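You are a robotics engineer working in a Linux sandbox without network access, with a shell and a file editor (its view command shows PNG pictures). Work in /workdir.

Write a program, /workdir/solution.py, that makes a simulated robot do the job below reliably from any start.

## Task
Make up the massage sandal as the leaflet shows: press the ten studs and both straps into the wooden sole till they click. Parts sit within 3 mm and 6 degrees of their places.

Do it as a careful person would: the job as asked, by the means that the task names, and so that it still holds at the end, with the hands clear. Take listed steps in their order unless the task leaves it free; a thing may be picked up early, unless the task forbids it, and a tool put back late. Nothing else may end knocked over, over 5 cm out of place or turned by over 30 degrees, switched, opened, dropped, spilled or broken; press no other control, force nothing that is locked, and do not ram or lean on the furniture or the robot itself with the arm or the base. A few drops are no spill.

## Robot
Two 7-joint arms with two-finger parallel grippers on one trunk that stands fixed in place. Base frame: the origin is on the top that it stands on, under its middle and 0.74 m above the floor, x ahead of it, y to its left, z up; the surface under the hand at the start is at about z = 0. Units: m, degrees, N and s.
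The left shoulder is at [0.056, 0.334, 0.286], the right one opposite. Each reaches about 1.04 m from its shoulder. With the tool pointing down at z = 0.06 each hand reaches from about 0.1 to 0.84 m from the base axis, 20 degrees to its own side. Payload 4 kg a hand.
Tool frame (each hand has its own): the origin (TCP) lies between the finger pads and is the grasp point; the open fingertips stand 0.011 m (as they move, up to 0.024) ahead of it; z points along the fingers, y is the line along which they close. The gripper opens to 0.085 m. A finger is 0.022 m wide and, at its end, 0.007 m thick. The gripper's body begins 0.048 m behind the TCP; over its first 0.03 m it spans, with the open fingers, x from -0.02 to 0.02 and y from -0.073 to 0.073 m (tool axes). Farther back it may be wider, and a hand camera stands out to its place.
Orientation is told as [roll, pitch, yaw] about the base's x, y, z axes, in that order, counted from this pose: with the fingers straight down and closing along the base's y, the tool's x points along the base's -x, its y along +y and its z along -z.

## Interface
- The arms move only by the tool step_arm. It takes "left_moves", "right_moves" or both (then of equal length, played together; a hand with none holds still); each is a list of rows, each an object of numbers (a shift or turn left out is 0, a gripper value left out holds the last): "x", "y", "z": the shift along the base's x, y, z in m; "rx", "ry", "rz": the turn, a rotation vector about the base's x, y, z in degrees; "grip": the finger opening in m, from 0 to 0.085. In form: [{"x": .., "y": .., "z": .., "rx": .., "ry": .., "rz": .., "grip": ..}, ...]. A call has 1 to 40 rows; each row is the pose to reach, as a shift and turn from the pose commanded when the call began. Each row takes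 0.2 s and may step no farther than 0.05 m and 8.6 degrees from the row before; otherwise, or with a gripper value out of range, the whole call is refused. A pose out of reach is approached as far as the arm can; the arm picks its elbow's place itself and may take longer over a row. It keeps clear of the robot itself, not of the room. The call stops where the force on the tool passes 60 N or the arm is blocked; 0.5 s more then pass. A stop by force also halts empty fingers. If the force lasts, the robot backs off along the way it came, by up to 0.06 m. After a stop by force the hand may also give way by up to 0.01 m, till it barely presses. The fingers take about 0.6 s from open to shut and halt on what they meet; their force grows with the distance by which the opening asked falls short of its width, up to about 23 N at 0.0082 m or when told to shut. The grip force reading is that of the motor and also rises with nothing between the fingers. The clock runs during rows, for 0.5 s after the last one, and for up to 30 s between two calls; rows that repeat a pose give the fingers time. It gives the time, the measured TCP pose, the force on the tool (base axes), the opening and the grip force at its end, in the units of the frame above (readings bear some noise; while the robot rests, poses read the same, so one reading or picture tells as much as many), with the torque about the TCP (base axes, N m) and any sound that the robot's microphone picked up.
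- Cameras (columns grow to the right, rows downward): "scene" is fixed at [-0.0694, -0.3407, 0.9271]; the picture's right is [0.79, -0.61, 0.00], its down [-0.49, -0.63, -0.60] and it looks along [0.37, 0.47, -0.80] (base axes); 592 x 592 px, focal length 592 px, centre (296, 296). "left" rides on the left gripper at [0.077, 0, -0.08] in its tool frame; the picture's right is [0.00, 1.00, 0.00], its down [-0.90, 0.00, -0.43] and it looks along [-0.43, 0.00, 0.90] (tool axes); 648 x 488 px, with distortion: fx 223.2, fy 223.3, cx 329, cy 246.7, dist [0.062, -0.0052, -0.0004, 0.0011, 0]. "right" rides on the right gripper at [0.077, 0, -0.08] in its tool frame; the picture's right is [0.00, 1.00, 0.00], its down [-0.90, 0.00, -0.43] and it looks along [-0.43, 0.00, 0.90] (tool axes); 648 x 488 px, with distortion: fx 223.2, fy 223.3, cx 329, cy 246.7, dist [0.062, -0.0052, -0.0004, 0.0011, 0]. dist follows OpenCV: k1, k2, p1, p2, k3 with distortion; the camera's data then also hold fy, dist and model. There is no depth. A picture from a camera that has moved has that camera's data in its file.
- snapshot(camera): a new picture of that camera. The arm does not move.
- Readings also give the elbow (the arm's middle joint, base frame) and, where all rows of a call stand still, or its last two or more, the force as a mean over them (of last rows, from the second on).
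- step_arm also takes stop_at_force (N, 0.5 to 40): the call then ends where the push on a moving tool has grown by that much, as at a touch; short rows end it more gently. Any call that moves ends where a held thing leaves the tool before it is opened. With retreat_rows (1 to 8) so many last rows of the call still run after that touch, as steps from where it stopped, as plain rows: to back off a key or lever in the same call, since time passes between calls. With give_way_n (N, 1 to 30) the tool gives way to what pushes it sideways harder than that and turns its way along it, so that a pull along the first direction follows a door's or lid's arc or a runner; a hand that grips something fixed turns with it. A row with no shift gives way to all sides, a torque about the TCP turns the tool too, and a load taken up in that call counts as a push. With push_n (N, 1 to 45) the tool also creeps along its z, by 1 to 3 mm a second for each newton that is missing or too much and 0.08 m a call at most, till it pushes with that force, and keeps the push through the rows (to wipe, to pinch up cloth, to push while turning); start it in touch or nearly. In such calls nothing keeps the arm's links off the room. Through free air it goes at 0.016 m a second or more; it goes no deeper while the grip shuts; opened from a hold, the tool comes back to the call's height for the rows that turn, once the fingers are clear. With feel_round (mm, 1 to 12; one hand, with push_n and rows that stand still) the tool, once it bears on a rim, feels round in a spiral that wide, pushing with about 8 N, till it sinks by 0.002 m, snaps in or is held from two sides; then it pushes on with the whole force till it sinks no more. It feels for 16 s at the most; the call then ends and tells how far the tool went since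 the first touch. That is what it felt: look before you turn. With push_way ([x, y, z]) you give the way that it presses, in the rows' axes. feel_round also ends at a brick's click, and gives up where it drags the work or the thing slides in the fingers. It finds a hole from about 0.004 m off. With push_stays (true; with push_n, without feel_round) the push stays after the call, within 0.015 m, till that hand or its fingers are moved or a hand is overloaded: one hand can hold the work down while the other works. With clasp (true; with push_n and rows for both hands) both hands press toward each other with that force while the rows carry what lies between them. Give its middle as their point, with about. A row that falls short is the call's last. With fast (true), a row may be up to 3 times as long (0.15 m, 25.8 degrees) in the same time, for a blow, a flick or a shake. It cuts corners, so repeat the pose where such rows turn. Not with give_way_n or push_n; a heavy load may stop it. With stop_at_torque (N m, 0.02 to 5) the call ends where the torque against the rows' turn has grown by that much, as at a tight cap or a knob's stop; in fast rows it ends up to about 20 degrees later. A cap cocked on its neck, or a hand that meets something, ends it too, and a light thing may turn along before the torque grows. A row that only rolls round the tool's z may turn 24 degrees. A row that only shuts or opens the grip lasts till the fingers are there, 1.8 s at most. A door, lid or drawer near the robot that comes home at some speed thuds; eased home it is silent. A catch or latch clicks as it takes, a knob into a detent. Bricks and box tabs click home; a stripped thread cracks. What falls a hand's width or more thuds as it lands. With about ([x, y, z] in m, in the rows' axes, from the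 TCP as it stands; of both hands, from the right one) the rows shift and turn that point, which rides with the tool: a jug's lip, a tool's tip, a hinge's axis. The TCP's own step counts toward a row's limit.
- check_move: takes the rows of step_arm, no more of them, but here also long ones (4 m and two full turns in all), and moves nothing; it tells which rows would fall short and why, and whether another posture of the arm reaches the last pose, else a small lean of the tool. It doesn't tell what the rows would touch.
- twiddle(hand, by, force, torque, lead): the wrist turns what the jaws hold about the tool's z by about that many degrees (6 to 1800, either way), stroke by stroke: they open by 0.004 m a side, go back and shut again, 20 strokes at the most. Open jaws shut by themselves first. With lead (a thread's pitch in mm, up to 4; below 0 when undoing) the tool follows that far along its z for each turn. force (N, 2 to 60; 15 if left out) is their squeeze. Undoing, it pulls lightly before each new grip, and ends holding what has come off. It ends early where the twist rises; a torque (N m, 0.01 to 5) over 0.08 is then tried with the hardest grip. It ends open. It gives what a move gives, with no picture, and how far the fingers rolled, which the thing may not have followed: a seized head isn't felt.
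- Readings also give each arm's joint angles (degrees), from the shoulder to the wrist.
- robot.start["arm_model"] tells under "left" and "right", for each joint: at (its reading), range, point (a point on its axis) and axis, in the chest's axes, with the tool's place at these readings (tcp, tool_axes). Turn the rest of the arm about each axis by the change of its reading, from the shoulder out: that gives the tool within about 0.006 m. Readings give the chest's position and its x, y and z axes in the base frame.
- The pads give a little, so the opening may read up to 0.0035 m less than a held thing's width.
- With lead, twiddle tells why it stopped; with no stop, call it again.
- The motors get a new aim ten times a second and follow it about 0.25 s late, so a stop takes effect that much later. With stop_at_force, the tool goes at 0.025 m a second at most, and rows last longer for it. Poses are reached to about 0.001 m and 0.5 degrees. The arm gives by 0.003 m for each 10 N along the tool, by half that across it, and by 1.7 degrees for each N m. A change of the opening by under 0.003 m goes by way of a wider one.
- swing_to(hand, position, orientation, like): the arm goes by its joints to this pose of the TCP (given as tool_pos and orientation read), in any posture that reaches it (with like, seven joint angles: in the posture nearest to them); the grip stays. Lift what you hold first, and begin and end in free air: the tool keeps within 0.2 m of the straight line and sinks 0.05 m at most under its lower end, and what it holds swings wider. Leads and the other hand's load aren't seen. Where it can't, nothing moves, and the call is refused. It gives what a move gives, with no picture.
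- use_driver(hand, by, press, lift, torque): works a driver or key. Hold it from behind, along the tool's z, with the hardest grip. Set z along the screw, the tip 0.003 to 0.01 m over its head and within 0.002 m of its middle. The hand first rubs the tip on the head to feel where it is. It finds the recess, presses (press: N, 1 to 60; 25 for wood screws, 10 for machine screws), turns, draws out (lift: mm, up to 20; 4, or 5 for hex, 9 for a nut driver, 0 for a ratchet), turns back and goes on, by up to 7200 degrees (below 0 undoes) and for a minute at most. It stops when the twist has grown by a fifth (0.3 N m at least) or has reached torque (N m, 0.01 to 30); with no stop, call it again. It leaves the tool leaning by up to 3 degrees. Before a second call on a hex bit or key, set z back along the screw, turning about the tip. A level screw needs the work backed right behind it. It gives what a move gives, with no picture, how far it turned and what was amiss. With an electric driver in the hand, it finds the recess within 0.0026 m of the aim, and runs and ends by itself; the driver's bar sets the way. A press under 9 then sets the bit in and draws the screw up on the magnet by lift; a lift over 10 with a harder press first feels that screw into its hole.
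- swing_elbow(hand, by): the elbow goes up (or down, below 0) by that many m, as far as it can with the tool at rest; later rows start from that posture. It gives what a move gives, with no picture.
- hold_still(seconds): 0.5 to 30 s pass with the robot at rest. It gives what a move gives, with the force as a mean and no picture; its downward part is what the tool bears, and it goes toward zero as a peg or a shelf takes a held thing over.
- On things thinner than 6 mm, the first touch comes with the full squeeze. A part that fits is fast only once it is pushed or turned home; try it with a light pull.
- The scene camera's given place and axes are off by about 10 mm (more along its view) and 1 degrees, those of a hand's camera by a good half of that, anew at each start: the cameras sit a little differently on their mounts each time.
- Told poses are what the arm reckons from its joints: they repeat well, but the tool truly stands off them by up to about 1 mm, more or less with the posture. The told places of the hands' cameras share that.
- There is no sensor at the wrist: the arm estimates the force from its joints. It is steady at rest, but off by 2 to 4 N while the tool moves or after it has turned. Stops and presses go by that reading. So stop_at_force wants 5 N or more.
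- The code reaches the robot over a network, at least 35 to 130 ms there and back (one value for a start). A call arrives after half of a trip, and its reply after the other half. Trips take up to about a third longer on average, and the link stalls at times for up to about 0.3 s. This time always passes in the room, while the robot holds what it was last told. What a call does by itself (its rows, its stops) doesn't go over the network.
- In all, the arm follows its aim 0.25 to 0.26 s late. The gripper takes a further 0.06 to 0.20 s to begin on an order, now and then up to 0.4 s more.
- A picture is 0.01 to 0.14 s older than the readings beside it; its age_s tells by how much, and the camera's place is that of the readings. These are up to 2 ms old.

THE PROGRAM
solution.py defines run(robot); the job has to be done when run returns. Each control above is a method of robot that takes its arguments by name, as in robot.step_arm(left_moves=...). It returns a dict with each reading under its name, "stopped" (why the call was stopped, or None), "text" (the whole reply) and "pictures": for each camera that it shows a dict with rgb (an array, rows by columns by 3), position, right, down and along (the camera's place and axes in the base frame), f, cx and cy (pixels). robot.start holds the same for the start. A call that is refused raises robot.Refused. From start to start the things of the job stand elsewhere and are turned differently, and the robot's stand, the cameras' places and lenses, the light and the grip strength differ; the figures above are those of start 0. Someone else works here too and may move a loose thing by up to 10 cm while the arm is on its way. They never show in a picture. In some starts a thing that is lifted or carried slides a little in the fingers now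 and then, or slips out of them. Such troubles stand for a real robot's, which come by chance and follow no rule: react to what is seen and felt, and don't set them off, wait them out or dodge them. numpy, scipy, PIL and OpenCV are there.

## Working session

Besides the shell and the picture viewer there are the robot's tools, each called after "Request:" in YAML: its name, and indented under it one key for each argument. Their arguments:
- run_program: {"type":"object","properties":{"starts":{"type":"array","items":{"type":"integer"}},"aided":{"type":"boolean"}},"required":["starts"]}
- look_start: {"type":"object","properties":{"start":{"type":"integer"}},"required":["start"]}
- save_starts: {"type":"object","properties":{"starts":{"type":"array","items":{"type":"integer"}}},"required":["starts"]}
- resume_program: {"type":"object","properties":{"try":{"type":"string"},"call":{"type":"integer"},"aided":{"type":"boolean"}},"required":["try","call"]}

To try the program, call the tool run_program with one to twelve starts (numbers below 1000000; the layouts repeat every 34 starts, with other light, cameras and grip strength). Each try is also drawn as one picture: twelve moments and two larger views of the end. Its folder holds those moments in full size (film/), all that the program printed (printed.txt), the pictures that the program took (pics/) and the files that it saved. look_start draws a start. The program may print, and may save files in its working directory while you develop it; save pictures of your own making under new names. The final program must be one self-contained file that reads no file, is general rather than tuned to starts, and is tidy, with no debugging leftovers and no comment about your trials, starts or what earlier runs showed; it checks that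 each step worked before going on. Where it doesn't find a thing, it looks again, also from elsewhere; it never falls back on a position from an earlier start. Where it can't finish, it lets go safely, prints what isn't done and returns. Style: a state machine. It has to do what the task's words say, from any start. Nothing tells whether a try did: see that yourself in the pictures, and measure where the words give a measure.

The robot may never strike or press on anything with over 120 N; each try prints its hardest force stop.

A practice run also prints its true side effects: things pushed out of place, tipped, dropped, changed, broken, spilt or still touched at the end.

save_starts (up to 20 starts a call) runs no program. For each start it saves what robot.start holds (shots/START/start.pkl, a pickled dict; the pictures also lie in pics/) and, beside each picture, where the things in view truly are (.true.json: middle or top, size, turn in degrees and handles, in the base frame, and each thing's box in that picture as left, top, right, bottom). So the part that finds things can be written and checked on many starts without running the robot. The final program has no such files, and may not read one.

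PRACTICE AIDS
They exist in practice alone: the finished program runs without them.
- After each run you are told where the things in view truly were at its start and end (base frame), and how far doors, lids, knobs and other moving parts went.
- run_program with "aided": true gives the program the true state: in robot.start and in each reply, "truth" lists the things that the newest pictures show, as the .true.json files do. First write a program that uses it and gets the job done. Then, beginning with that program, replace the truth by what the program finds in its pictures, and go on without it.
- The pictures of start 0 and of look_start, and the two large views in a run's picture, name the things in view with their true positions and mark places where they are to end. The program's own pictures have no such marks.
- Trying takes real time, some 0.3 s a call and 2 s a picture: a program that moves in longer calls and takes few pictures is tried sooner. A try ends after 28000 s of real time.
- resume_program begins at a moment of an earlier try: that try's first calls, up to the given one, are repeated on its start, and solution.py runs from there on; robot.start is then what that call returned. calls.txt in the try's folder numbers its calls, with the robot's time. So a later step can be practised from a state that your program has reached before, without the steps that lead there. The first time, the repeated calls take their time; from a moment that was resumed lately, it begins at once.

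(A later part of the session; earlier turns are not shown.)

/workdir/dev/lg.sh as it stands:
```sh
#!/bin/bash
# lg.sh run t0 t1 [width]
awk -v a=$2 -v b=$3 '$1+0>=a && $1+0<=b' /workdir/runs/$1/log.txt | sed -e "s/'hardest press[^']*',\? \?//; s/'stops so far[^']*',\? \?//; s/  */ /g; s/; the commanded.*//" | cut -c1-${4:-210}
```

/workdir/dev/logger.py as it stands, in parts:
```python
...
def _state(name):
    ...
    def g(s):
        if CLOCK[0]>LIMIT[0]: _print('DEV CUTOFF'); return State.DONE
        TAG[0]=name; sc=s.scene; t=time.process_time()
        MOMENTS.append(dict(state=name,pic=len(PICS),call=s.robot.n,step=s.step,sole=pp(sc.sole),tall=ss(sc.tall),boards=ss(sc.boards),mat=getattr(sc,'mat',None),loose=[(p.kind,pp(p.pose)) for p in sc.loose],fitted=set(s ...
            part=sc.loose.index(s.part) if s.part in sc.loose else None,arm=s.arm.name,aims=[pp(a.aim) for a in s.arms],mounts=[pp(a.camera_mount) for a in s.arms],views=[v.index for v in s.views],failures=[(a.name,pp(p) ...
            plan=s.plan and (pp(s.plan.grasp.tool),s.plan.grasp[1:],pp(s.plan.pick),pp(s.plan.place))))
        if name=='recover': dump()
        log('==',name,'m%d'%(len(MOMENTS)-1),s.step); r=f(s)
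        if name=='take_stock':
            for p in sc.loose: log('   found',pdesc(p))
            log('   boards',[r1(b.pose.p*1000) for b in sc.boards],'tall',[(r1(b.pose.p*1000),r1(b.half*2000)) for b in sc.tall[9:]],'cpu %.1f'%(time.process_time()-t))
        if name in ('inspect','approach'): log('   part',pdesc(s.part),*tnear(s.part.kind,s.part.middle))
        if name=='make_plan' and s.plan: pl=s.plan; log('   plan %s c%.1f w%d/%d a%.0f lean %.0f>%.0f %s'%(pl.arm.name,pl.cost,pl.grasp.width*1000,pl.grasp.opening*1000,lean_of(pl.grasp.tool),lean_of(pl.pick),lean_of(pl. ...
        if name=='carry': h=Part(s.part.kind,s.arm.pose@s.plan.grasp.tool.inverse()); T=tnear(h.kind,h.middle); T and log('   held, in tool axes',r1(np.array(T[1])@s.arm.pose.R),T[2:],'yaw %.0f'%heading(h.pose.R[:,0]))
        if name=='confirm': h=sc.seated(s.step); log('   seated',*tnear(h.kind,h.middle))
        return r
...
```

Request:
run_program:
  starts: [19,0,11,24,30]
  aided: true

```text
start 19: the program ran to its end; ended at 1106 s after 536 calls; force stops 0; side effects: none; picture: runs/016_start19/film.png
truly, at the start (base frame, m): wooden sole middle [0.33, 0.172, 0.014], turned -93.0 degrees; red massage stud middle [0.19, 0.105, 0.012], turned 61.0 degrees; blue massage stud middle [0.206, 0.442, 0.012], turned -150.0 degrees; blue massage stud middle [0.203, -0.112, 0.012], turned 175.0 degrees; yellow massage stud middle [0.426, 0.356, 0.014], turned -10.0 degrees; yellow massage stud middle [0.422, 0.15, 0.014], turned -150.0 degrees; red massage stud middle [0.18, 0.6, 0.012], turned -63.0 degrees; blue massage stud middle [0.443, -0.088, 0.012], turned -15.0 degrees; yellow massage stud middle [0.201, -0.05, 0.014], turned -80.0 degrees; blue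 massage stud middle [0.215, 0.241, 0.012], turned 29.0 degrees; brown instep strap middle [0.494, 0.424, 0.035], turned 160.0 degrees; black toe strap middle [0.374, -0.219, 0.028], turned 98.0 degrees; sandal parts board middle [0.323, 0.455, 0.009], turned -90.0 degrees; sandal parts board middle [0.323, -0.095, 0.009], turned -90.0 degrees; sandal leaflet middle [0.605, 0.146, 0.133], turned -89.0 degrees; upturned shoe middle [0.478, -0.33, 0.08], turned -90.0 degrees
truly, at the end (base frame, m): wooden sole middle [0.331, 0.172, 0.014], turned -93.0 degrees; red massage stud middle [0.307, 0.135, 0.03], turned 58.0 degrees; blue massage stud middle [0.318, 0.245, 0.03], turned -156.0 degrees; blue massage stud middle [0.328, 0.103, 0.03], turned -60.0 degrees; yellow massage stud middle [0.326, 0.172, 0.032], turned -56.0 degrees; yellow massage stud middle [0.345, 0.064, 0.032], turned -123.0 degrees; red massage stud middle [0.349, 0.133, 0.03], turned -96.0 degrees; red massage stud middle [0.336, 0.278, 0.03], turned 165.0 degrees; blue massage stud middle [0.312, 0.071, 0.03], turned 41.0 degrees; yellow massage stud middle [0.329, 0.212, 0.032], turned -13.0 degrees; blue massage stud middle [0.352, 0.243, 0.03], turned -30.0 degrees; brown instep strap middle [0.494, 0.424, 0.035], turned 160.0 degrees; black toe strap middle [0.55, 0.598, 0.013], turned -58.0 degrees; sandal parts board middle [0.323, 0.455, 0.009], turned -90.0 degrees; shoe box middle [0.613, 1.06, 0.052], turned -92.0 degrees
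340 APPROACH: the blue part is no longer where it was
938 PICK: the black part is not in the fingers as it should be
DEV CUTOFF
1105 Not done: these parts are not pressed in: black, brown.

start 0: the program ran to its end; ended at 960 s after 449 calls; force stops 0; side effects: none; picture: runs/016_start0/film.png
truly, at the start (base frame, m): wooden sole middle [0.371, 0.142, 0.014], turned -105.0 degrees; red massage stud middle [0.127, 0.084, 0.012], turned -23.0 degrees; blue massage stud middle [0.21, 0.061, 0.012], turned 50.0 degrees; blue massage stud middle [0.211, -0.151, 0.012], turned 89.0 degrees; yellow massage stud middle [0.213, 0.099, 0.014], turned 4.0 degrees; yellow massage stud middle [0.197, -0.113, 0.014], turned 87.0 degrees; red massage stud middle [0.442, 0.551, 0.012], turned 124.0 degrees; red massage stud middle [0.207, 0.267, 0.012], turned 117.0 degrees; blue massage stud middle [0.313, -0.245, 0.02], turned -169.0 degrees; yellow massage stud middle [0.438, -0.042, 0.014], turned 0.0 degrees; blue massage stud middle [0.224, 0.332, 0.012], turned -5.0 degrees; brown instep strap middle [0.196, 0.408, 0.035], turned 155.0 degrees; black toe strap middle [0.441, -0.202, 0.013], turned 178.0 degrees; sandal leaflet middle [0.595, 0.105, 0.133], turned -91.0 degrees; sandal parts board middle [0.323, -0.145, 0.009], turned -90.0 degrees; sandal parts board middle [0.323, 0.405, 0.009], turned -90.0 degrees
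truly, at the end (base frame, m): wooden sole middle [0.371, 0.142, 0.014], turned -104.0 degrees; red massage stud middle [0.34, 0.111, 0.03], turned 27.0 degrees; blue massage stud middle [0.371, 0.217, 0.03], turned 125.0 degrees; blue massage stud middle [0.355, 0.075, 0.03], turned -8.0 degrees; yellow massage stud middle [0.366, 0.144, 0.032], turned 5.0 degrees; red massage stud middle [0.381, 0.101, 0.03], turned 37.0 degrees; red massage stud middle [0.396, 0.245, 0.03], turned -77.0 degrees; blue massage stud middle [0.332, 0.047, 0.03], turned -135.0 degrees; yellow massage stud middle [0.364, 0.034, 0.032], turned -46.0 degrees; blue massage stud middle [0.404, 0.208, 0.03], turned -95.0 degrees; brown instep strap middle [0.366, 0.144, 0.053], turned 76.0 degrees; black toe strap middle [0.355, 0.075, 0.046], turned 76.0 degrees; cream tray middle [0.183, 0.885, 0.018], turned -90.0 degrees
267 PICK: the red part is not in the fingers as it should be
960 The sandal is made up.

start 11: the program ran to its end; ended at 786 s after 331 calls; force stops 0; side effects: none; picture: runs/016_start11/film.png
truly, at the start (base frame, m): wooden sole middle [0.268, 0.13, 0.014], turned -90.0 degrees; red massage stud middle [0.125, -0.118, 0.009], turned -89.0 degrees; blue massage stud middle [0.135, 0.089, 0.012], turned 43.0 degrees; blue massage stud middle [0.254, -0.327, 0.012], turned 100.0 degrees; yellow massage stud middle [0.17, 0.249, 0.014], turned -78.0 degrees; yellow massage stud middle [0.347, 0.051, 0.014], turned -77.0 degrees; red massage stud middle [0.096, 0.132, 0.012], turned -12.0 degrees; red massage stud middle [0.351, 0.097, 0.012], turned -143.0 degrees; blue massage stud middle [0.129, 0.03, 0.012], turned 155.0 degrees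; yellow massage stud middle [0.392, 0.201, 0.014], turned 132.0 degrees; blue massage stud middle [0.373, 0.274, 0.012], turned 176.0 degrees; brown instep strap middle [0.405, 0.4, 0.035], turned -4.0 degrees; black toe strap middle [0.178, -0.048, 0.028], turned -83.0 degrees; sandal leaflet middle [0.519, 0.047, 0.133], turned -89.0 degrees; sandal parts board middle [0.282, -0.159, 0.009], turned -86.0 degrees; upturned shoe middle [0.428, -0.38, 0.08], turned -90.0 degrees
truly, at the end (base frame, m): wooden sole middle [0.267, 0.129, 0.014], turned -90.0 degrees; red massage stud middle [0.287, 0.091, 0.03], turned 49.0 degrees; blue massage stud middle [0.283, 0.201, 0.03], turned -43.0 degrees; yellow massage stud middle [0.262, 0.169, 0.032], turned -105.0 degrees; yellow massage stud middle [0.287, 0.022, 0.032], turned -45.0 degrees; red massage stud middle [0.265, 0.235, 0.03], turned 48.0 degrees; red massage stud middle [0.245, 0.091, 0.03], turned 150.0 degrees; blue massage stud middle [0.249, 0.201, 0.03], turned 2.0 degrees; yellow massage stud middle [0.262, 0.129, 0.032], turned 34.0 degrees; blue massage stud middle [0.253, 0.027, 0.03], turned -173.0 degrees; brown instep strap middle [0.262, 0.129, 0.053], turned -90.0 degrees; black toe strap middle [0.268, 0.06, 0.046], turned -90.0 degrees
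558 CARRY: the yellow part is not in the fingers as it should be
785 The sandal is made up.

start 24: the program ran to its end; ended at 1102 s after 496 calls; force stops 0; side effects: none; picture: runs/016_start24/film.png
truly, at the start (base frame, m): wooden sole middle [0.289, 0.178, 0.014], turned -80.0 degrees; red massage stud middle [0.318, -0.241, 0.012], turned -11.0 degrees; blue massage stud middle [0.144, 0.348, 0.012], turned 58.0 degrees; blue massage stud middle [0.156, 0.027, 0.012], turned -72.0 degrees; yellow massage stud middle [0.187, 0.388, 0.014], turned -51.0 degrees; yellow massage stud middle [0.256, 0.056, 0.007], turned 3.0 degrees; red massage stud middle [0.456, 0.358, 0.012], turned 139.0 degrees; red massage stud middle [0.369, 0.356, 0.02], turned 68.0 degrees; blue massage stud middle [0.397, 0.314, 0.012], turned -53.0 degrees; yellow massage stud middle [0.224, -0.048, 0.014], turned -21.0 degrees; brown instep strap middle [0.212, 0.628, 0.035], turned 89.0 degrees; black toe strap middle [0.232, -0.174, 0.013], turned 178.0 degrees; sandal parts board middle [0.323, 0.455, 0.009], turned -90.0 degrees; sandal parts board middle [0.336, -0.088, 0.009], turned -87.0 degrees; sandal leaflet middle [0.582, 0.113, 0.133], turned -93.0 degrees; upturned shoe middle [0.478, -0.33, 0.08], turned -90.0 degrees
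truly, at the end (base frame, m): wooden sole middle [0.289, 0.177, 0.014], turned -80.0 degrees; red massage stud middle [0.315, 0.143, 0.03], turned 29.0 degrees; blue massage stud middle [0.292, 0.25, 0.03], turned 15.0 degrees; blue massage stud middle [0.302, 0.109, 0.03], turned 169.0 degrees; yellow massage stud middle [0.277, 0.215, 0.032], turned 173.0 degrees; yellow massage stud middle [0.566, 0.446, 0.007], turned 133.0 degrees; red massage stud middle [0.274, 0.136, 0.03], turned 105.0 degrees; red massage stud middle [0.27, 0.281, 0.03], turned 108.0 degrees; blue massage stud middle [0.293, 0.074, 0.03], turned -66.0 degrees; yellow massage stud middle [0.284, 0.176, 0.032], turned 67.0 degrees; blue massage stud middle [0.259, 0.245, 0.03], turned 12.0 degrees; brown instep strap middle [0.212, 0.628, 0.035], turned 89.0 degrees; black toe strap middle [0.232, -0.174, 0.013], turned 178.0 degrees; sandal parts board middle [0.323, 0.455, 0.009], turned -90.0 degrees; sandal leaflet middle [0.582, 0.113, 0.133], turned -93.0 degrees
379 APPROACH: the blue part is no longer where it was
475 CARRY: the left arm did not get through: stopped in row 12 (left hand): the held thing left the tool; the comm
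888 CONFIRM: a hole that should be filled is empty
DEV CUTOFF
1102 Not done: these parts are not pressed in: yellow, black, brown.

start 30: the program ran to its end; ended at 1098 s after 524 calls; force stops 0; side effects: none; picture: runs/016_start30/film.png
truly, at the start (base frame, m): wooden sole middle [0.281, 0.193, 0.014], turned -109.0 degrees; red massage stud middle [0.427, 0.025, 0.012], turned 90.0 degrees; blue massage stud middle [0.423, 0.224, 0.012], turned 136.0 degrees; blue massage stud middle [0.373, 0.004, 0.02], turned 170.0 degrees; yellow massage stud middle [0.194, 0.456, 0.014], turned 162.0 degrees; yellow massage stud middle [0.095, -0.005, 0.014], turned -72.0 degrees; red massage stud middle [0.417, 0.457, 0.02], turned 64.0 degrees; red massage stud middle [0.194, 0.392, 0.012], turned -9.0 degrees; blue massage stud middle [0.442, 0.076, 0.012], turned -82.0 degrees; yellow massage stud middle [0.43, 0.134, 0.014], turned 61.0 degrees; blue massage stud middle [0.064, 0.437, 0.012], turned 146.0 degrees; brown instep strap middle [0.318, 0.594, 0.035], turned -93.0 degrees; black toe strap middle [0.205, -0.157, 0.028], turned 180.0 degrees; sandal parts board middle [0.323, 0.455, 0.009], turned -90.0 degrees; sandal parts board middle [0.323, -0.095, 0.009], turned -90.0 degrees; sandal leaflet middle [0.603, 0.147, 0.133], turned -99.0 degrees
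truly, at the end (base frame, m): wooden sole middle [0.28, 0.192, 0.014], turned -109.0 degrees; red massage stud middle [0.247, 0.164, 0.03], turned 143.0 degrees; blue massage stud middle [0.287, 0.266, 0.03], turned -179.0 degrees; blue massage stud middle [0.258, 0.127, 0.03], turned 125.0 degrees; yellow massage stud middle [0.264, 0.085, 0.032], turned -149.0 degrees; yellow massage stud middle [0.289, 0.232, 0.032], turned 116.0 degrees; red massage stud middle [0.314, 0.293, 0.03], turned -7.0 degrees; red massage stud middle [0.286, 0.15, 0.03], turned 22.0 degrees; blue massage stud middle [0.233, 0.101, 0.03], turned 2.0 degrees; yellow massage stud middle [0.275, 0.194, 0.032], turned 5.0 degrees; blue massage stud middle [0.319, 0.255, 0.03], turned -23.0 degrees; brown instep strap middle [0.275, 0.194, 0.053], turned 70.0 degrees; black toe strap middle [0.258, 0.127, 0.046], turned -109.0 degrees; cream tray middle [0.183, 0.935, 0.018], turned -90.0 degrees; sandal parts board middle [0.323, 0.455, 0.009], turned -90.0 degrees
595 INSPECT: the yellow part is not where it was seen
1097 The sandal is made up.
```

```bash
cd /workdir; grep -E 'plan |!!!|  part ' runs/016_start19/log.txt | cut -c1-170
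```

```text
 153.9    part red [168.6, 462.8, 12.0] tilt 0 az 0 yaw 7 floor 0.0 TRUE d [-0.6, -0.8, 0.0] -169.0 0
 153.9 == make_plan m6 0
 153.9    plan left c4.3 w20/33 a30 lean 30>30 IN cpu 0.6
 159.9    part red [168.2, 462.4, 12.0] tilt 0 az 0 yaw 7 floor 0.0 TRUE d [-0.2, -0.4, 0.0] -169.0 0
 187.3    part red [190.1, 104.6, 12.0] tilt 0 az 0 yaw -1 floor -0.0 TRUE d [-0.1, 0.4, 0.0] 61.0 0
 187.3 == make_plan m14 1
 187.3    plan right c1.2 w20/33 a0 lean 0>0 IN cpu 0.8
 203.8    part red [189.9, 104.5, 12.0] tilt 0 az 0 yaw -1 floor -0.0 TRUE d [0.1, 0.5, 0.0] 61.0 0
 241.0    part red [180.8, 600.1, 12.0] tilt 0 az 0 yaw -1 floor 0.0 TRUE d [-0.8, -0.1, 0.0] -63.0 0
 241.0 == make_plan m22 2
 241.0    plan left c1.2 w20/33 a0 lean 0>0 IN cpu 0.6
 244.8    part red [180.6, 599.8, 12.0] tilt 0 az 0 yaw -1 floor 0.0 TRUE d [-0.6, 0.2, 0.0] -63.0 0
 274.4    part blue [215.1, 240.5, 12.5] tilt 0 az 0 yaw -5 floor 0.0 TRUE d [-0.1, 0.5, -0.5] 29.0 0
 274.4 == make_plan m30 3
 274.4    plan right c1.6 w16/29 a0 lean 0>0 IN cpu 1.1
 293.5    part blue [213.6, 240.9, 12.5] tilt 0 az 0 yaw -5 floor 0.0 TRUE d [1.4, 0.1, -0.5] 29.0 0
 322.5    part blue [202.5, -112.1, 12.5] tilt 0 az 0 yaw -6 floor 0.0 TRUE d [0.5, 0.1, -0.5] 175.0 0
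 322.5 == make_plan m38 4
 322.5    plan left c2.0 w16/29 a0 lean 0>0 IN cpu 1.0
 340.7 !!! APPROACH: the blue part is no longer where it was
 432.1    part blue [161.7, -42.9, 8.0] tilt 90 az -60 yaw -60 floor 0.0 TRUE d [1.3, -0.1, 0.0] -149.0 90
 432.1 == make_plan m45 4
 432.1    plan left c29.9 w16/29 a90 lean 0>0 [263.5, 632.0, 29.9] cpu 12.2
 459.0    part blue [162.1, -42.8, 8.0] tilt 90 az -60 yaw -60 floor 0.0 TRUE d [0.9, -0.2, 0.0] -149.0 90
 493.3    part blue [205.9, 442.6, 12.5] tilt 0 az 0 yaw 1 floor 0.0 TRUE d [0.1, -0.6, -0.5] -150.0 0
 493.3 == make_plan m51 4
 493.3    plan left c3.6 w16/29 a15 lean 15>15 IN cpu 0.4
 499.0    part blue [205.5, 442.4, 12.5] tilt 0 az 0 yaw 1 floor 0.0 TRUE d [0.5, -0.4, -0.5] -150.0 0
 529.5    part blue [260.7, 632.4, 8.0] tilt 90 az -0 yaw -0 floor 0.0 TRUE d [-0.7, -0.4, 0.0] -90.0 90
 529.5 == make_plan m59 5
 529.5    plan left c12.7 w16/29 a43 lean 47>43 [538.3, 616.8, 27.7] cpu 0.6
 538.4    part blue [259.9, 631.8, 8.0] tilt 90 az -0 yaw -0 floor 0.0 TRUE d [0.1, 0.2, 0.0] -90.0 90
 576.9    part blue [548.0, 600.7, 12.5] tilt 0 az 0 yaw -8 floor 0.0 TRUE d [-1.0, 0.3, -0.5] 178.0 0
 576.9 == make_plan m65 5
 576.9    plan left c0.8 w16/29 a0 lean 0>0 IN cpu 0.5
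 580.1    part blue [547.9, 601.0, 12.5] tilt 0 az 0 yaw -8 floor 0.0 TRUE d [-0.9, -0.0, -0.5] 178.0 0
 625.8    part blue [442.5, -87.2, 12.5] tilt 0 az 0 yaw -15 floor 0.0 TRUE d [0.5, -0.8, -0.5] -15.0 0
 625.8 == make_plan m73 6
 625.8    plan right c0.1 w16/29 a0 lean 0>0 IN cpu 1.7
 630.6    part blue [441.8, -87.4, 12.5] tilt 0 az 0 yaw -15 floor 0.0 TRUE d [1.2, -0.6, -0.5] -15.0 0
 656.4    part yellow [201.1, -50.4, 13.8] tilt 0 az 0 yaw -26 floor 0.0 TRUE d [-0.1, 0.4, 0.3] -80.0 0
 656.4 == make_plan m81 7
 656.4    plan left c1.5 w14/27 a0 lean 0>0 IN cpu 0.8
 671.5    part yellow [201.2, -49.7, 13.8] tilt 0 az 0 yaw -26 floor 0.0 TRUE d [-0.2, -0.3, 0.3] -80.0 0
 698.9    part yellow [425.9, 356.2, 13.7] tilt 0 az 0 yaw -33 floor 0.0 TRUE d [0.1, -0.2, 0.3] -10.0 0
 698.9 == make_plan m89 8
 698.9    plan left c0.6 w14/27 a0 lean 0>0 IN cpu 1.1
 703.2    part yellow [425.0, 356.7, 13.7] tilt 0 az 0 yaw -33 floor 0.0 TRUE d [1.0, -0.7, 0.3] -10.0 0
 729.4    part yellow [422.0, 150.2, 13.7] tilt 0 az 0 yaw -1 floor 0.0 TRUE d [0.0, -0.2, 0.3] -150.0 0
 729.4 == make_plan m97 9
 729.4    plan left c0.5 w14/27 a0 lean 0>0 IN cpu 1.6
 733.5    part yellow [422.2, 150.0, 13.7] tilt 0 az 0 yaw -1 floor 0.0 TRUE d [-0.2, -0.0, 0.3] -150.0 0
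 775.9    part black [373.8, -218.4, 27.5] tilt 0 az 0 yaw 7 floor 0.0 TRUE d [0.2, -0.6, 0.5] 98.0 0
 775.9 == make_plan m105 10
 775.9    plan left c16.2 w5/18 a48 lean 48>48 [528.1, 562.3, 48.5] cpu 1.3
 796.5    part black [373.8, -218.4, 27.5] tilt 0 az 0 yaw 7 floor 0.0 TRUE d [0.2, -0.6, 0.5] 98.0 0
 839.2    part black [594.4, 561.6, 13.0] tilt 90 az -28 yaw 62 floor 0.0 TRUE d [-1.4, 1.4, -0.0] 153.0 90
 839.2 == make_plan m111 10
 839.2    plan left c26.1 w5/18 a90 lean 0>0 [598.9, 580.7, 40.1] cpu 1.6
 846.5    part black [594.4, 561.6, 13.0] tilt 90 az -28 yaw 62 floor 0.0 TRUE d [-1.4, 1.4, -0.0] 153.0 90
 882.6    part black [562.2, 573.4, 13.0] tilt 90 az 89 yaw 179 floor 0.0 TRUE d [-0.2, -0.4, -0.0] -84.0 90
 882.6 == make_plan m117 10
 882.6    plan left c11.0 w8/21 a45 lean 45>45 [586.7, 618.2, 28.3] cpu 0.4
 890.9    part black [562.2, 573.4, 13.0] tilt 90 az 89 yaw 179 floor 0.0 TRUE d [-0.2, -0.4, -0.0] -84.0 90
 927.9    part black [565.4, 570.8, 27.5] tilt 0 az 0 yaw 30 floor 0.0 TRUE d [-1.4, 1.2, 0.5] 120.0 3
 927.9 == make_plan m123 10
 927.9    plan left c0.5 w26/39 a0 lean 0>0 IN cpu 0.0
 932.9    part black [565.4, 570.8, 27.5] tilt 0 az 0 yaw 30 floor 0.0 TRUE d [-1.4, 1.2, 0.5] 120.0 3
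 938.9 !!! PICK: the black part is not in the fingers as it should be
1024.9    part black [567.0, 548.1, 13.0] tilt 90 az -60 yaw 30 floor 0.0 TRUE d [-1.0, 0.9, -0.0] -61.0 90
1024.9 == make_plan m131 10
1024.9    plan left c26.2 w5/18 a90 lean 0>0 [598.9, 580.7, 40.1] cpu 3.2
1035.0    part black [567.0, 548.1, 13.0] tilt 90 az -60 yaw 30 floor 0.0 TRUE d [-1.0, 0.9, -0.0] -61.0 90
1070.9    part black [564.1, 572.3, 13.0] tilt 90 az 88 yaw 178 floor -0.0 TRUE d [-1.1, -0.3, 0.0] -85.0 90
1070.9 == make_plan m137 10
1070.9    plan left c11.0 w8/21 a45 lean 45>45 [586.7, 618.2, 28.3] cpu 0.5
1078.6    part black [564.1, 572.3, 13.0] tilt 90 az 88 yaw 178 floor -0.0 TRUE d [-1.1, -0.3, 0.0] -85.0 90
1105.5 !!! Not done: these parts are not pressed in: black, brown.
```

```bash
cd /workdir && dev/lg.sh 016_start19 775 835 190; echo ...; dev/lg.sh 016_start19 890 945 190
```

```text
 775.9 #358 r 12 [545.1, -188.8, 137.5] err [-0.5, 0.2, 0.3] 0.3 F [-1.5, -0.4, 0.9] gap 24.5 j3 44 
 775.9 pic 97 right inspect 
 775.9 likeness 0.89 3 
 775.9 part black [373.8, -218.4, 27.5] tilt 0 az 0 yaw 7 floor 0.0 TRUE d [0.2, -0.6, 0.5] 98.0 0
 775.9 == make_plan m105 10
 775.9 plan left c16.2 w5/18 a48 lean 48>48 [528.1, 562.3, 48.5] cpu 1.3
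 775.9 == approach m106 10
 775.9 route r [545.1, -188.8, 137.5] -> [189.8, -729.3, 320.0] [[545.0, -189.0, 267.0]] cpu 0.1
 780.6 #360 elbow raised [-8.3, 29.7, -1.5] None
 787.2 #361 r 30 [189.8, -729.3, 320.0] err [-0.5, -0.1, -0.5] 0.4 F [0.4, 1.0, 1.1] gap 24.5 j3 13 
 787.2 route l [189.8, 729.5, 320.0] -> [366.6, -165.4, 80.5] [[379.0, -144.0, 390.0]] cpu 0.4
 795.1 #362 l 34 [386.4, -178.2, 201.7] err [0.2, -0.3, 0.8] 0.4 F [2.0, -2.2, 0.1] gap 18.4 j3 -12 
 796.5 #363 l 4 [366.6, -165.4, 80.5] err [0.1, -0.3, 0.7] 0.2 F [0.9, -0.4, 1.1] gap 18.4 j3 -12 
 796.5 pic 98 left approach 
 796.5 likeness 0.93 1 
 796.5 part black [373.8, -218.4, 27.5] tilt 0 az 0 yaw 7 floor 0.0 TRUE d [0.2, -0.6, 0.5] 98.0 0
 796.5 == pick m107 10
 799.7 #365 l 3 [344.5, -195.6, 47.3] err [0.2, -0.5, 0.0] 0.3 F [-0.4, 0.3, 0.9] gap 18.4 j3 -14 stop_a=10 
 800.9 #366 l 1 [344.5, -195.6, 47.3] err [-1.2, -1.2, 2.2] 0.6 F [-1.3, -1.1, 4.1] gap 5.2 j3 -14 
 802.5 #367 l 5 [343.3, -196.8, 99.5] err [1.7, 1.1, -2.2] 0.5 F [0.7, 0.8, -0.6] gap 4.9 j3 -14 
 802.5 == set_down m108 10
 802.5 route l [345.0, -195.7, 97.3] -> [528.1, 562.3, 98.5] [[345.0, -196.0, 227.0], [418.0, 508.0, 380.0]] cpu 0.4
 810.4 #368 l 34 [487.5, 382.1, 342.8] err [-1.0, 0.5, 0.5] 0.2 F [-0.8, 0.4, -0.8] gap 4.9 j3 15 
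 815.2 #369 l 21 [528.1, 562.3, 98.5] err [-0.2, 0.2, -0.1] 0.4 F [-0.2, 0.4, 0.9] gap 4.9 j3 12 
 817.9 #370 l 3 [528.1, 562.3, 51.5] err [-0.4, -0.4, 0.2] 0.3 F [0.3, 0.2, -2.0] gap 4.9 j3 12 stop_a=10 
 818.6 #371 l 1 [528.1, 562.3, 51.0] err [-0.3, -0.2, 0.2] 0.4 F [-0.2, 0.4, -2.0] gap 4.9 j3 12 
 819.4 #372 l 1 [528.1, 562.3, 50.5] err [-0.3, -0.5, 0.3] 0.3 F [-0.2, 0.0, -2.5] gap 4.9 j3 12 
 820.2 #373 l 1 [528.1, 562.3, 50.0] err [-0.3, -0.4, 0.8] 0.3 F [-0.3, 0.1, -2.4] gap 4.9 j3 12 
 821.0 #374 l 1 [528.1, 562.3, 49.5] err [-0.0, -0.2, 0.8] 0.4 F [-0.5, 0.6, -1.2] gap 4.9 j3 12 
 821.8 #375 l 1 [528.1, 562.3, 49.0] err [-0.0, -0.1, 1.3] 0.3 F [-0.5, 0.4, 0.2] gap 4.9 j3 12 
 822.5 #376 l 1 [528.1, 562.3, 48.5] err [-0.0, -0.1, 1.7] 0.4 F [-0.6, 0.5, 0.3] gap 4.9 j3 12 
 823.3 #377 l 1 [528.1, 562.3, 48.0] err [-0.0, -0.0, 2.2] 0.3 F [-1.0, 0.3, 1.9] gap 4.9 j3 12 
 824.1 #378 l 1 [528.1, 562.3, 50.2] err [0.1, -0.1, 0.1] 0.1 F [0.2, 0.2, -1.0] gap 4.9 j3 12 
 825.1 #379 l 1 [528.1, 562.3, 50.2] err [0.1, -0.1, -0.1] 0.1 F [-0.3, 0.5, -2.1] gap 12.8 j3 12 
 826.7 #380 l 5 [517.2, 598.1, 83.4] err [-0.2, 0.1, -0.1] 0.1 F [0.5, -1.3, -1.7] gap 12.8 j3 13 
 826.7 == choose m109 10
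 826.7 == inspect m110 10
 826.7 route l [517.2, 598.1, 83.4] -> [597.4, 708.6, 100.5] [[505.0, 620.0, 93.0]] cpu 0.0
 830.3 #381 l 11 [597.4, 708.6, 100.5] err [0.2, -0.4, -0.7] 0.2 F [-0.1, -1.0, -2.4] gap 12.8 j3 30 
 830.3 pic 99 left inspect 
 834.1 #383 l 10 [462.4, 474.8, 100.5] err [-0.4, -0.0, 0.0] 0.2 F [-1.4, -0.9, -1.5] gap 12.8 j3 32 
 834.1 pic 100 left inspect 
...
 890.9 #418 l 23 [519.9, 608.9, 77.0] err [0.2, 0.2, -0.3] 0.2 F [-0.1, 0.9, 1.8] gap 20.9 j3 -2 
 890.9 pic 106 left approach 
 890.9 likeness 0.90 1 
 890.9 part black [562.2, 573.4, 13.0] tilt 90 az 89 yaw 179 floor 0.0 TRUE d [-0.2, -0.4, -0.0] -84.0 90
 890.9 == pick m119 10
 894.0 #420 l 3 [519.4, 573.5, 41.6] err [-0.6, 0.2, 0.3] 0.3 F [1.5, -0.1, -1.4] gap 20.9 j3 -2 stop_a=10 
 895.0 #421 l 1 [519.4, 573.5, 41.6] err [-0.6, 0.2, 0.3] 0.3 F [1.1, -0.3, -1.1] gap 8.8 j3 -2 
 896.6 #422 l 5 [519.4, 573.5, 91.6] err [0.2, -0.5, -0.3] 0.2 F [0.9, -2.0, -2.6] gap 8.8 j3 -2 
 896.6 == set_down m120 10
 901.8 #423 l 23 [586.7, 618.2, 78.3] err [0.4, 0.5, -0.1] 0.1 F [-0.2, -0.1, 0.3] gap 8.8 j3 -41 
 904.4 #424 l 3 [586.7, 618.2, 31.3] err [0.2, -0.1, -0.6] 0.1 F [1.6, 0.5, -0.7] gap 8.8 j3 -40 stop_a=10 
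 905.2 #425 l 1 [586.7, 618.2, 30.8] err [0.3, -0.1, 0.0] 0.1 F [1.5, 0.5, -0.9] gap 8.8 j3 -40 
 906.0 #426 l 1 [586.7, 618.2, 30.3] err [0.3, -0.0, -0.5] 0.1 F [1.4, 0.2, -0.4] gap 8.8 j3 -40 
 906.8 #427 l 1 [586.7, 618.2, 29.8] err [0.3, -0.1, 0.1] 0.1 F [1.4, 0.1, -0.1] gap 8.8 j3 -40 
 907.5 #428 l 1 [586.7, 618.2, 29.3] err [0.2, 0.1, -0.5] 0.1 F [1.2, 0.2, -0.2] gap 8.8 j3 -40 
 908.3 #429 l 1 [586.7, 618.2, 28.8] err [0.2, 0.1, 0.0] 0.1 F [1.3, 0.3, -0.2] gap 8.8 j3 -40 
 909.1 #430 l 1 [586.7, 618.2, 28.3] err [0.2, 0.1, 0.5] 0.1 F [1.1, 0.4, -0.2] gap 8.8 j3 -40 
 909.9 #431 l 1 [586.7, 618.2, 27.8] err [0.5, 0.2, 0.2] 0.2 F [1.4, 0.8, 0.7] gap 8.8 j3 -40 
 910.6 #432 l 1 [586.7, 618.2, 27.3] err [0.5, 0.1, 0.5] 0.0 F [1.3, 0.8, 1.2] gap 8.8 j3 -40 
 911.4 #433 l 1 [586.7, 618.2, 26.8] err [0.4, 0.1, 0.9] 0.1 F [1.2, 0.9, 2.2] gap 8.8 j3 -40 
 912.2 #434 l 1 [586.7, 618.2, 26.3] err [0.4, 0.2, 1.3] 0.1 F [1.2, 0.9, 2.3] gap 8.8 j3 -40 
 912.9 #435 l 1 [586.7, 618.2, 25.8] err [0.4, 0.2, 1.8] 0.2 F [0.6, 0.6, 3.8] gap 8.8 j3 -40 
 913.7 #436 l 1 [587.1, 618.4, 27.6] err [0.0, 0.0, 0.0] 0.1 F [1.8, 1.0, 0.5] gap 8.8 j3 -40 
 914.9 #437 l 1 [587.1, 618.4, 27.6] err [0.0, 0.0, -0.1] 0.1 F [1.5, 0.6, -0.9] gap 16.7 j3 -40 
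 916.5 #438 l 5 [569.3, 649.1, 62.8] err [0.6, -0.1, 0.4] 0.1 F [1.4, -0.1, -0.7] gap 16.7 j3 -40 
 916.5 == choose m121 10
 916.5 == inspect m122 10
 916.5 route l [569.3, 649.1, 62.8] -> [429.4, 611.7, 98.0] [[429.0, 612.0, 128.0]] cpu 0.1
 918.5 #439 elbow raised [-37.8, 29.9, -7.4] None
 921.8 #440 l 14 [429.4, 611.7, 98.0] err [-0.3, 0.2, 0.0] 0.5 F [0.7, -0.5, -2.2] gap 16.7 j3 -5 
 921.8 pic 107 left inspect 
 924.8 #442 l 10 [597.7, 708.8, 98.0] err [-0.4, -0.3, -0.8] 0.4 F [1.3, -1.3, 0.2] gap 16.7 j3 10 
 924.8 pic 108 left inspect 
 927.9 #444 l 10 [462.7, 475.0, 98.0] err [-0.8, -0.4, 0.6] 0.4 F [-0.1, -0.2, -2.1] gap 16.7 j3 10 
 927.9 pic 109 left inspect 
 927.9 likeness 0.92 3 
 927.9 part black [565.4, 570.8, 27.5] tilt 0 az 0 yaw 30 floor 0.0 TRUE d [-1.4, 1.2, 0.5] 120.0 3
 927.9 == make_plan m123 10
 927.9 plan left c0.5 w26/39 a0 lean 0>0 IN cpu 0.0
 927.9 == approach m124 10
 927.9 route l [462.7, 475.0, 98.0] -> [565.4, 570.8, 113.5] [[463.0, 475.0, 148.0]] cpu 0.0
 932.9 #446 l 13 [565.4, 570.8, 113.5] err [-0.3, 0.7, -0.5] 0.4 F [-0.3, -0.3, -1.7] gap 38.9 j3 27 
 932.9 pic 110 left approach 
 932.9 likeness 0.92 1 
 932.9 part black [565.4, 570.8, 27.5] tilt 0 az 0 yaw 30 floor 0.0 TRUE d [-1.4, 1.2, 0.5] 120.0 3
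 932.9 == pick m125 10
 936.1 #448 l 3 [565.4, 570.8, 63.5] err [-0.4, -0.1, 0.2] 0.5 F [-0.6, 0.0, 1.3] gap 38.9 j3 25 stop_a=10 
 937.3 #449 l 1 [565.4, 570.8, 63.5] err [-0.3, -0.2, 0.3] 0.5 F [-0.5, -0.1, 1.6] gap 25.9 j3 25 
 938.9 #450 l 5 [565.4, 570.8, 113.5] err [-0.2, -0.1, -0.2] 0.5 F [0.0, -0.4, 0.4] gap 0.0 j3 26 
 938.9 !!! PICK: the black part is not in the fingers as it should be
 938.9 == recover m126 10
 939.6 #451 l 1 [565.2, 570.7, 113.3] err [0.0, 0.0, -0.3] 0.0 F [0.0, 0.1, 0.4] gap 0.0 j3 26 ['stopped in row 1 (left hand): the held thing left the tool
 941.1 #452 l 1 [565.2, 570.6, 113.0] err [0.0, 0.1, -0.0] 0.0 F [0.2, 0.1, 0.1] gap 7.9 j3 26 
 941.1 == survey m127 10
 944.7 #453 l 15 [151.1, 658.9, 320.0] err [-0.5, 0.1, 0.5] 0.3 F [0.5, 0.3, -0.5] gap 7.9 j3 53 
 944.7 pic 111 left survey 
```

```bash
cd /workdir && for k in 0 11 24 30; do echo "--- $k"; grep -E '  plan |!!!|held,' runs/016_start$k/log.txt | sed 's/  */ /g; s/in tool axes//' | cut -c1-110; done
```

```text
--- 0
 154.3 plan right c2.3 w20/33 a0 lean 0>0 IN cpu 1.4
 184.5 held,  [-0.2, -0.4, -0.4] (-78.0, 0) yaw -0
 212.2 plan right c2.5 w20/33 a0 lean 0>0 IN cpu 1.2
 235.4 held,  [-0.6, 0.1, -0.1] (27.0, 1) yaw -45
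 258.9 plan left c0.3 w20/33 a0 lean 0>0 IN cpu 0.7
 267.5 !!! PICK: the red part is not in the fingers as it should be
 357.4 plan left c31.5 w20/33 a135 lean 45>45 [389.4, 576.2, 26.3] cpu 2.5
 408.2 plan left c12.8 w20/33 a43 lean 47>43 [608.0, 455.3, 27.6] cpu 0.5
 451.6 plan left c0.4 w20/33 a0 lean 0>0 IN cpu 0.8
 473.1 held,  [-0.5, 0.4, -0.4] (37.0, 0) yaw -164
 497.1 plan left c7.1 w16/29 a30 lean 30>30 IN cpu 0.9
 514.5 held,  [1.5, 0.8, -0.8] (-94.0, 0) yaw -90
 530.0 plan right c1.5 w16/29 a0 lean 0>0 IN cpu 1.4
 556.0 held,  [-0.5, -0.4, -0.4] (125.0, 0) yaw 15
 574.0 plan left c2.7 w16/29 a0 lean 0>0 IN cpu 0.8
 604.4 held,  [-0.5, 0.1, 0.1] (-8.0, 0) yaw -104
 635.4 plan right c1.4 w16/29 a0 lean 0>0 IN cpu 1.1
 650.6 held,  [0.8, -0.6, -0.8] (-136.0, 2) yaw -105
 667.4 plan left c1.2 w14/27 a0 lean 0>0 IN cpu 0.8
 693.2 held,  [0.5, 0.4, 0.1] (141.0, 0) yaw 76
 708.6 plan left c1.1 w14/27 a0 lean 0>0 IN cpu 0.8
 721.9 held,  [0.3, 0.9, -0.9] (5.0, 0) yaw 90
 738.9 plan left c0.5 w14/27 a0 lean 0>0 IN cpu 1.7
 753.3 held,  [0.6, 0.6, 0.4] (-46.0, 0) yaw -180
 780.5 plan right c15.8 w5/18 a56 lean 45>56 [184.9, 116.5, 44.6] cpu 0.6
 852.3 plan right c1.3 w26/39 a0 lean 0>0 IN cpu 0.2
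 880.0 held,  [0.7, -0.3, -0.1] (76.0, 0) yaw -15
 912.6 plan left c4.0 w36/49 a30 lean 30>30 IN cpu 0.1
 932.3 held,  [-0.3, -0.0, 0.1] (77.0, 0) yaw -14
 960.5 !!! The sandal is made up.
--- 11
 159.0 plan left c3.6 w20/33 a15 lean 15>15 IN cpu 1.2
 179.9 held,  [0.3, -0.2, 1.1] (48.0, 0) yaw -1
 196.5 plan left c0.5 w20/33 a0 lean 0>0 IN cpu 2.2
 212.2 held,  [0.9, 0.7, -0.0] (150.0, 0) yaw 149
 254.1 plan right c11.8 w20/26 a40 lean 15>40 IN cpu 0.9
 276.7 held,  [0.9, -0.1, -0.1] (48.0, 0) yaw -31
 301.3 plan right c6.0 w16/29 a30 lean 30>30 IN cpu 1.0
 328.5 held,  [1.1, -0.3, -1.2] (-43.0, 0) yaw -60
 351.6 plan right c1.9 w16/29 a0 lean 0>0 IN cpu 2.1
 376.2 held,  [1.2, -0.6, -0.7] (1.0, 0) yaw 29
 406.5 plan right c2.4 w16/29 a0 lean 0>0 IN cpu 1.1
 436.6 held,  [-0.4, 0.2, 0.2] (-33.0, 0) yaw -90
 460.5 plan left c0.7 w16/29 a0 lean 0>0 IN cpu 2.7
 478.0 held,  [0.1, 0.4, -0.4] (-174.0, 0) yaw -135
 497.3 plan left c4.8 w14/27 a30 lean 30>30 IN cpu 1.7
 515.3 held,  [-0.0, -0.0, -1.0] (-106.0, 0) yaw -91
 533.2 plan right c1.4 w14/27 a0 lean 0>0 IN cpu 1.7
 558.1 !!! CARRY: the yellow part is not in the fingers as it should be
 653.3 plan left c0.5 w14/27 a0 lean 0>0 IN cpu 1.9
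 666.6 held,  [0.1, -0.3, -0.2] (-46.0, 0) yaw -166
 699.4 plan right c0.1 w26/39 a0 lean 0>0 IN cpu 0.1
 714.0 held,  [-0.1, -0.1, 4.9] (-90.0, 1) yaw 0
 740.5 plan left c0.4 w36/49 a0 lean 0>0 IN cpu 0.1
 759.2 held,  [0.3, 0.4, 0.2] (-90.0, 0) yaw -180
 785.8 !!! The sandal is made up.
--- 24
 158.8 plan left c2.8 w20/33 a15 lean 15>15 IN cpu 0.7
 172.4 held,  [-0.1, -0.3, 1.2] (108.0, 0) yaw -50
 187.0 plan left c0.7 w20/33 a0 lean 0>0 IN cpu 0.7
 202.6 held,  [1.6, -0.7, -0.1] (106.0, 0) yaw 160
 235.5 plan left c2.3 w20/33 a0 lean 0>0 IN cpu 1.9
 267.3 held,  [0.8, -0.2, 0.9] (29.0, 0) yaw 25
 287.6 plan left c6.8 w16/29 a40 lean 40>40 IN cpu 1.0
 303.5 held,  [0.3, -0.4, -0.4] (15.0, 0) yaw -35
 323.8 plan left c3.7 w16/29 a15 lean 15>15 IN cpu 0.5
 342.1 held,  [0.7, -0.3, -0.1] (12.0, 0) yaw 25
 361.7 plan right c1.5 w16/29 a0 lean 0>0 IN cpu 1.2
 379.6 !!! APPROACH: the blue part is no longer where it was
 462.4 plan left c1.2 w16/29 a0 lean 0>0 IN cpu 1.3
 475.7 !!! CARRY: the left arm did not get through: stopped in row 12 (left hand): the held thing left the too
 565.1 plan left c48.2 w24/34 a90 lean 0>0 [569.5, 448.9, 28.2] cpu 13.3
 642.5 plan left c27.8 w16/29 a90 lean 0>0 [363.0, 630.3, 29.9] cpu 17.1
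 702.3 plan left c12.2 w16/29 a43 lean 47>43 [510.3, 660.8, 27.7] cpu 0.7
 746.8 plan left c11.5 w16/29 a35 lean 55>35 [504.8, 483.2, 30.1] cpu 0.5
 786.8 plan left c1.1 w16/29 a0 lean 0>0 IN cpu 0.9
 804.1 held,  [0.0, -0.2, -0.8] (169.0, 0) yaw -80
 822.7 plan left c0.5 w16/29 a0 lean 0>0 IN cpu 0.6
 843.5 held,  [0.4, 0.0, -0.4] (-66.0, 0) yaw -110
 859.1 plan left c5.0 w14/27 a30 lean 30>30 IN cpu 0.7
 877.4 held,  [0.7, 0.0, -1.3] (174.0, 0) yaw -80
 888.0 !!! CONFIRM: a hole that should be filled is empty
 990.2 plan right c1.5 w14/27 a0 lean 0>0 IN cpu 1.2
1006.6 held,  [1.0, -0.8, -0.5] (67.0, 0) yaw -95
1037.2 plan left c45.4 w23/33 a90 lean 0>0 [569.2, 448.9, 27.2] cpu 26.6
1102.4 !!! Not done: these parts are not pressed in: yellow, black, brown.
--- 30
 164.4 plan left c32.5 w20/33 a135 lean 45>45 [492.0, 544.5, 26.3] cpu 2.7
 215.8 plan left c1.2 w20/33 a0 lean 0>0 IN cpu 1.1
 229.2 held,  [2.0, 0.2, -0.1] (-7.0, 1) yaw 161
 248.1 plan right c1.2 w20/33 a0 lean 0>0 IN cpu 1.3
 274.2 held,  [-0.4, 0.6, 0.2] (143.0, 1) yaw -49
 305.4 plan left c31.3 w20/33 a135 lean 45>45 [492.0, 560.5, 26.3] cpu 2.2
 356.8 plan left c12.9 w20/33 a35 lean 55>35 [479.2, 591.2, 30.1] cpu 0.9
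 405.5 plan left c0.6 w20/33 a0 lean 0>0 IN cpu 0.7
 422.1 held,  [0.3, 0.2, 0.4] (23.0, 0) yaw -169
 447.0 plan left c5.5 w16/29 a30 lean 30>30 IN cpu 0.4
 465.2 held,  [0.9, 0.1, 0.2] (-23.0, 1) yaw -80
 481.9 plan right c1.3 w16/29 a0 lean 0>0 IN cpu 1.3
 505.9 held,  [0.0, 0.3, -0.9] (-179.0, 0) yaw 10
 524.7 plan right c0.4 w16/29 a0 lean 0>0 IN cpu 1.2
 537.0 held,  [-1.5, 0.2, -0.7] (123.0, 3) yaw -109
 563.1 plan left c0.7 w16/29 a0 lean 0>0 IN cpu 1.6
 577.1 held,  [0.5, 0.9, -0.0] (2.0, 0) yaw -155
 595.0 !!! INSPECT: the yellow part is not where it was seen
 680.9 plan right c12.2 w14/27 a28 lean 28>28 [144.0, 162.2, 32.2] cpu 4.4
 736.6 plan right c3.6 w14/27 a0 lean 0>0 IN cpu 1.4
 769.1 held,  [0.6, 0.5, -0.4] (117.0, 0) yaw -109
 799.7 plan right c1.3 w14/27 a0 lean 0>0 IN cpu 2.4
 827.5 held,  [-0.4, -0.1, -0.5] (5.0, 0) yaw -109
 860.5 plan left c29.0 w14/27 a110 lean 20>20 [564.1, 571.9, 29.4] cpu 2.7
 910.9 plan left c11.6 w14/27 a35 lean 55>35 [495.2, 507.3, 30.2] cpu 0.7
 957.2 plan left c0.7 w14/27 a0 lean 0>0 IN cpu 0.8
 974.0 held,  [1.0, 0.0, 0.2] (-148.0, 0) yaw 176
1008.9 plan left c1.4 w26/39 a0 lean 0>0 IN cpu 0.1
1031.0 held,  [1.1, 0.4, -0.2] (-109.0, 0) yaw 160
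1050.8 plan left c0.4 w36/49 a0 lean 0>0 IN cpu 0.1
1071.6 held,  [0.3, 0.6, -0.4] (70.0, 1) yaw 160
1097.5 !!! The sandal is made up.
```

```bash
cd /workdir && dev/lg.sh 016_start11 540 562 170; echo ...; dev/lg.sh 016_start11 612 640 170 | grep -v found; echo; dev/lg.sh 016_start24 877 889 170
```

```text
 547.3 #221 r 34 [391.2, 200.9, 86.2] err [-0.1, -0.4, -0.3] 0.2 F [2.3, -1.1, -1.3] gap 26.7 j3 -15 
 547.3 pic 64 right approach 
 547.3 likeness 0.90 1 
 547.3 part yellow [391.6, 200.9, 13.8] tilt 0 az 0 yaw -0 floor 0.0 TRUE d [0.4, 0.1, 0.2] 132.0 0
 547.3 == pick m72 8
 550.5 #223 r 4 [391.6, 200.9, 36.2] err [-1.0, 0.1, -0.8] 0.2 F [-1.1, -0.8, 1.3] gap 26.7 j3 -14 stop_a=10 
 551.6 #224 r 2 [391.6, 200.9, 36.2] err [0.2, 0.3, 0.6] 0.2 F [-0.3, -0.7, 0.4] gap 26.7 j3 -14 
 552.8 #225 r 1 [391.6, 200.9, 36.2] err [0.2, 0.2, 0.6] 0.2 F [-0.4, -0.8, 0.3] gap 13.9 j3 -14 
 554.4 #226 r 5 [391.6, 200.9, 86.2] err [-0.2, -0.0, 1.2] 0.2 F [-1.5, -1.2, 0.0] gap 13.9 j3 -15 
 554.4 == carry m73 8
 558.1 #227 r 15 [261.1, 129.8, 104.2] err [0.5, -0.0, 1.0] 0.4 F [-0.7, 1.5, -0.5] gap 0.0 j3 7 
 558.1 pic 65 right carry 
 558.1 sole 65 ([265.4, 129.0], -90.5, 9, 6) TRUE d [0.6, 0.0, 0.0] -90.0 0
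 558.1 !!! CARRY: the yellow part is not in the fingers as it should be
 558.1 == recover m74 8
 559.4 #229 r 1 [261.6, 129.8, 105.2] err [-0.2, 0.1, -0.2] 0.1 F [-0.9, 1.8, -0.2] gap 0.0 j3 7 ['stopped in row 1 (right hand): the held thing left the tool
 560.4 #230 r 1 [261.4, 129.9, 104.9] err [-0.0, 0.0, -0.0] 0.0 F [-1.1, 1.6, -0.3] gap 7.9 j3 7 
 560.4 == survey m75 8
...
 615.5 #252 l 21 [482.7, 537.3, 320.0] err [0.1, 0.4, -0.2] 0.1 F [1.4, -1.7, 0.1] gap 85.1 j3 15 
 615.5 pic 76 left survey 
 618.5 #254 l 10 [302.7, 577.3, 320.0] err [-0.1, 0.0, 0.1] 0.2 F [2.9, -1.2, -0.8] gap 85.1 j3 28 
 618.5 pic 77 left survey 
 618.5 == take_stock m76 8
 618.5 sole 77 None
 618.5 sole 76 None
 618.5 sole 75 ([266.6, 129.8], -90.5, 11, 6) TRUE d [-0.6, -0.8, 0.0] -90.0 0
 618.5 boards [[272.2, 404.6, 9.0], [280.8, -158.1, 9.0]] tall [([494.6, 45.8, 133.0], [430.0, 313.0, 14.0]), ([514.6, 46.0, 2.0], [420.0, 194.0, 4.0]), ([555.6, 46.3, 65
 618.5 == choose m77 8
 618.5 == press m78 8
 634.8 #256 l 1 [302.7, 577.3, 320.0] err [0.2, -0.1, -0.1] 0.3 F [1.2, -0.2, -0.5] gap 0.0 j3 28 
 638.7 #257 l 16 [261.6, 130.4, 119.5] err [-0.5, -0.2, 0.0] 0.2 F [1.0, -1.3, 0.7] gap 0.0 j3 -8 
 638.7 pic 78 left press 
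 638.7 sole 78 ([266.2, 129.2], -90.4, 10, 5) TRUE d [-0.2, -0.2, 0.0] -90.0 0

 877.4 #396 l 24 [277.2, 209.8, 106.2] err [-0.4, -0.6, -0.5] 0.5 F [-2.2, -0.6, 0.7] gap 14.0 j3 -51 
 877.4 pic 105 left carry 
 877.4 sole 105 ([288.7, 176.8], -80.1, 8, 4) TRUE d [0.3, 0.2, 0.0] -80.0 0
 877.4 held, in tool axes [0.7, 0.0, -1.3] (174.0, 0) yaw -80
 877.4 == insert m106 7
 880.0 #398 l 3 [277.6, 210.4, 71.2] err [-0.8, -0.6, -0.0] 0.5 F [-0.8, 0.6, 1.7] gap 14.0 j3 -48 stop_a=10 
 881.0 #399 l 2 [277.6, 210.4, 71.2] err [0.4, 0.3, -0.2] 0.4 F [-0.9, 1.4, 1.6] gap 14.0 j3 -47 
 884.1 #400 l 3 [277.6, 210.4, 71.2] err [0.4, 0.6, -15.4] 0.3 F [-0.9, 2.4, 4.0] gap 14.0 j3 -46 push_n=15 feel_r=4 ['the left tool went since the first touch: [-0.0001,
 884.9 #401 l 1 [278.0, 211.0, 55.8] err [0.0, 0.0, 0.0] 0.0 F [-1.0, 2.3, 3.6] gap 14.0 j3 -46 
 886.4 #402 l 1 [278.0, 211.0, 55.8] err [0.0, 0.2, 0.4] 0.0 F [-0.4, 0.6, 1.0] gap 22.4 j3 -46 
 888.0 #403 l 5 [282.1, 186.4, 99.1] err [0.0, 0.3, 0.8] 0.0 F [-0.7, 1.5, 0.3] gap 22.4 j3 -49 
 888.0 == confirm m107 7
 888.0 pic 106 left confirm 
 888.0 sole 106 ([288.7, 176.3], -80.1, 12, 6) TRUE d [0.3, 0.7, 0.0] -80.0 0
 888.0 !!! CONFIRM: a hole that should be filled is empty
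 888.0 == recover m108 7
```

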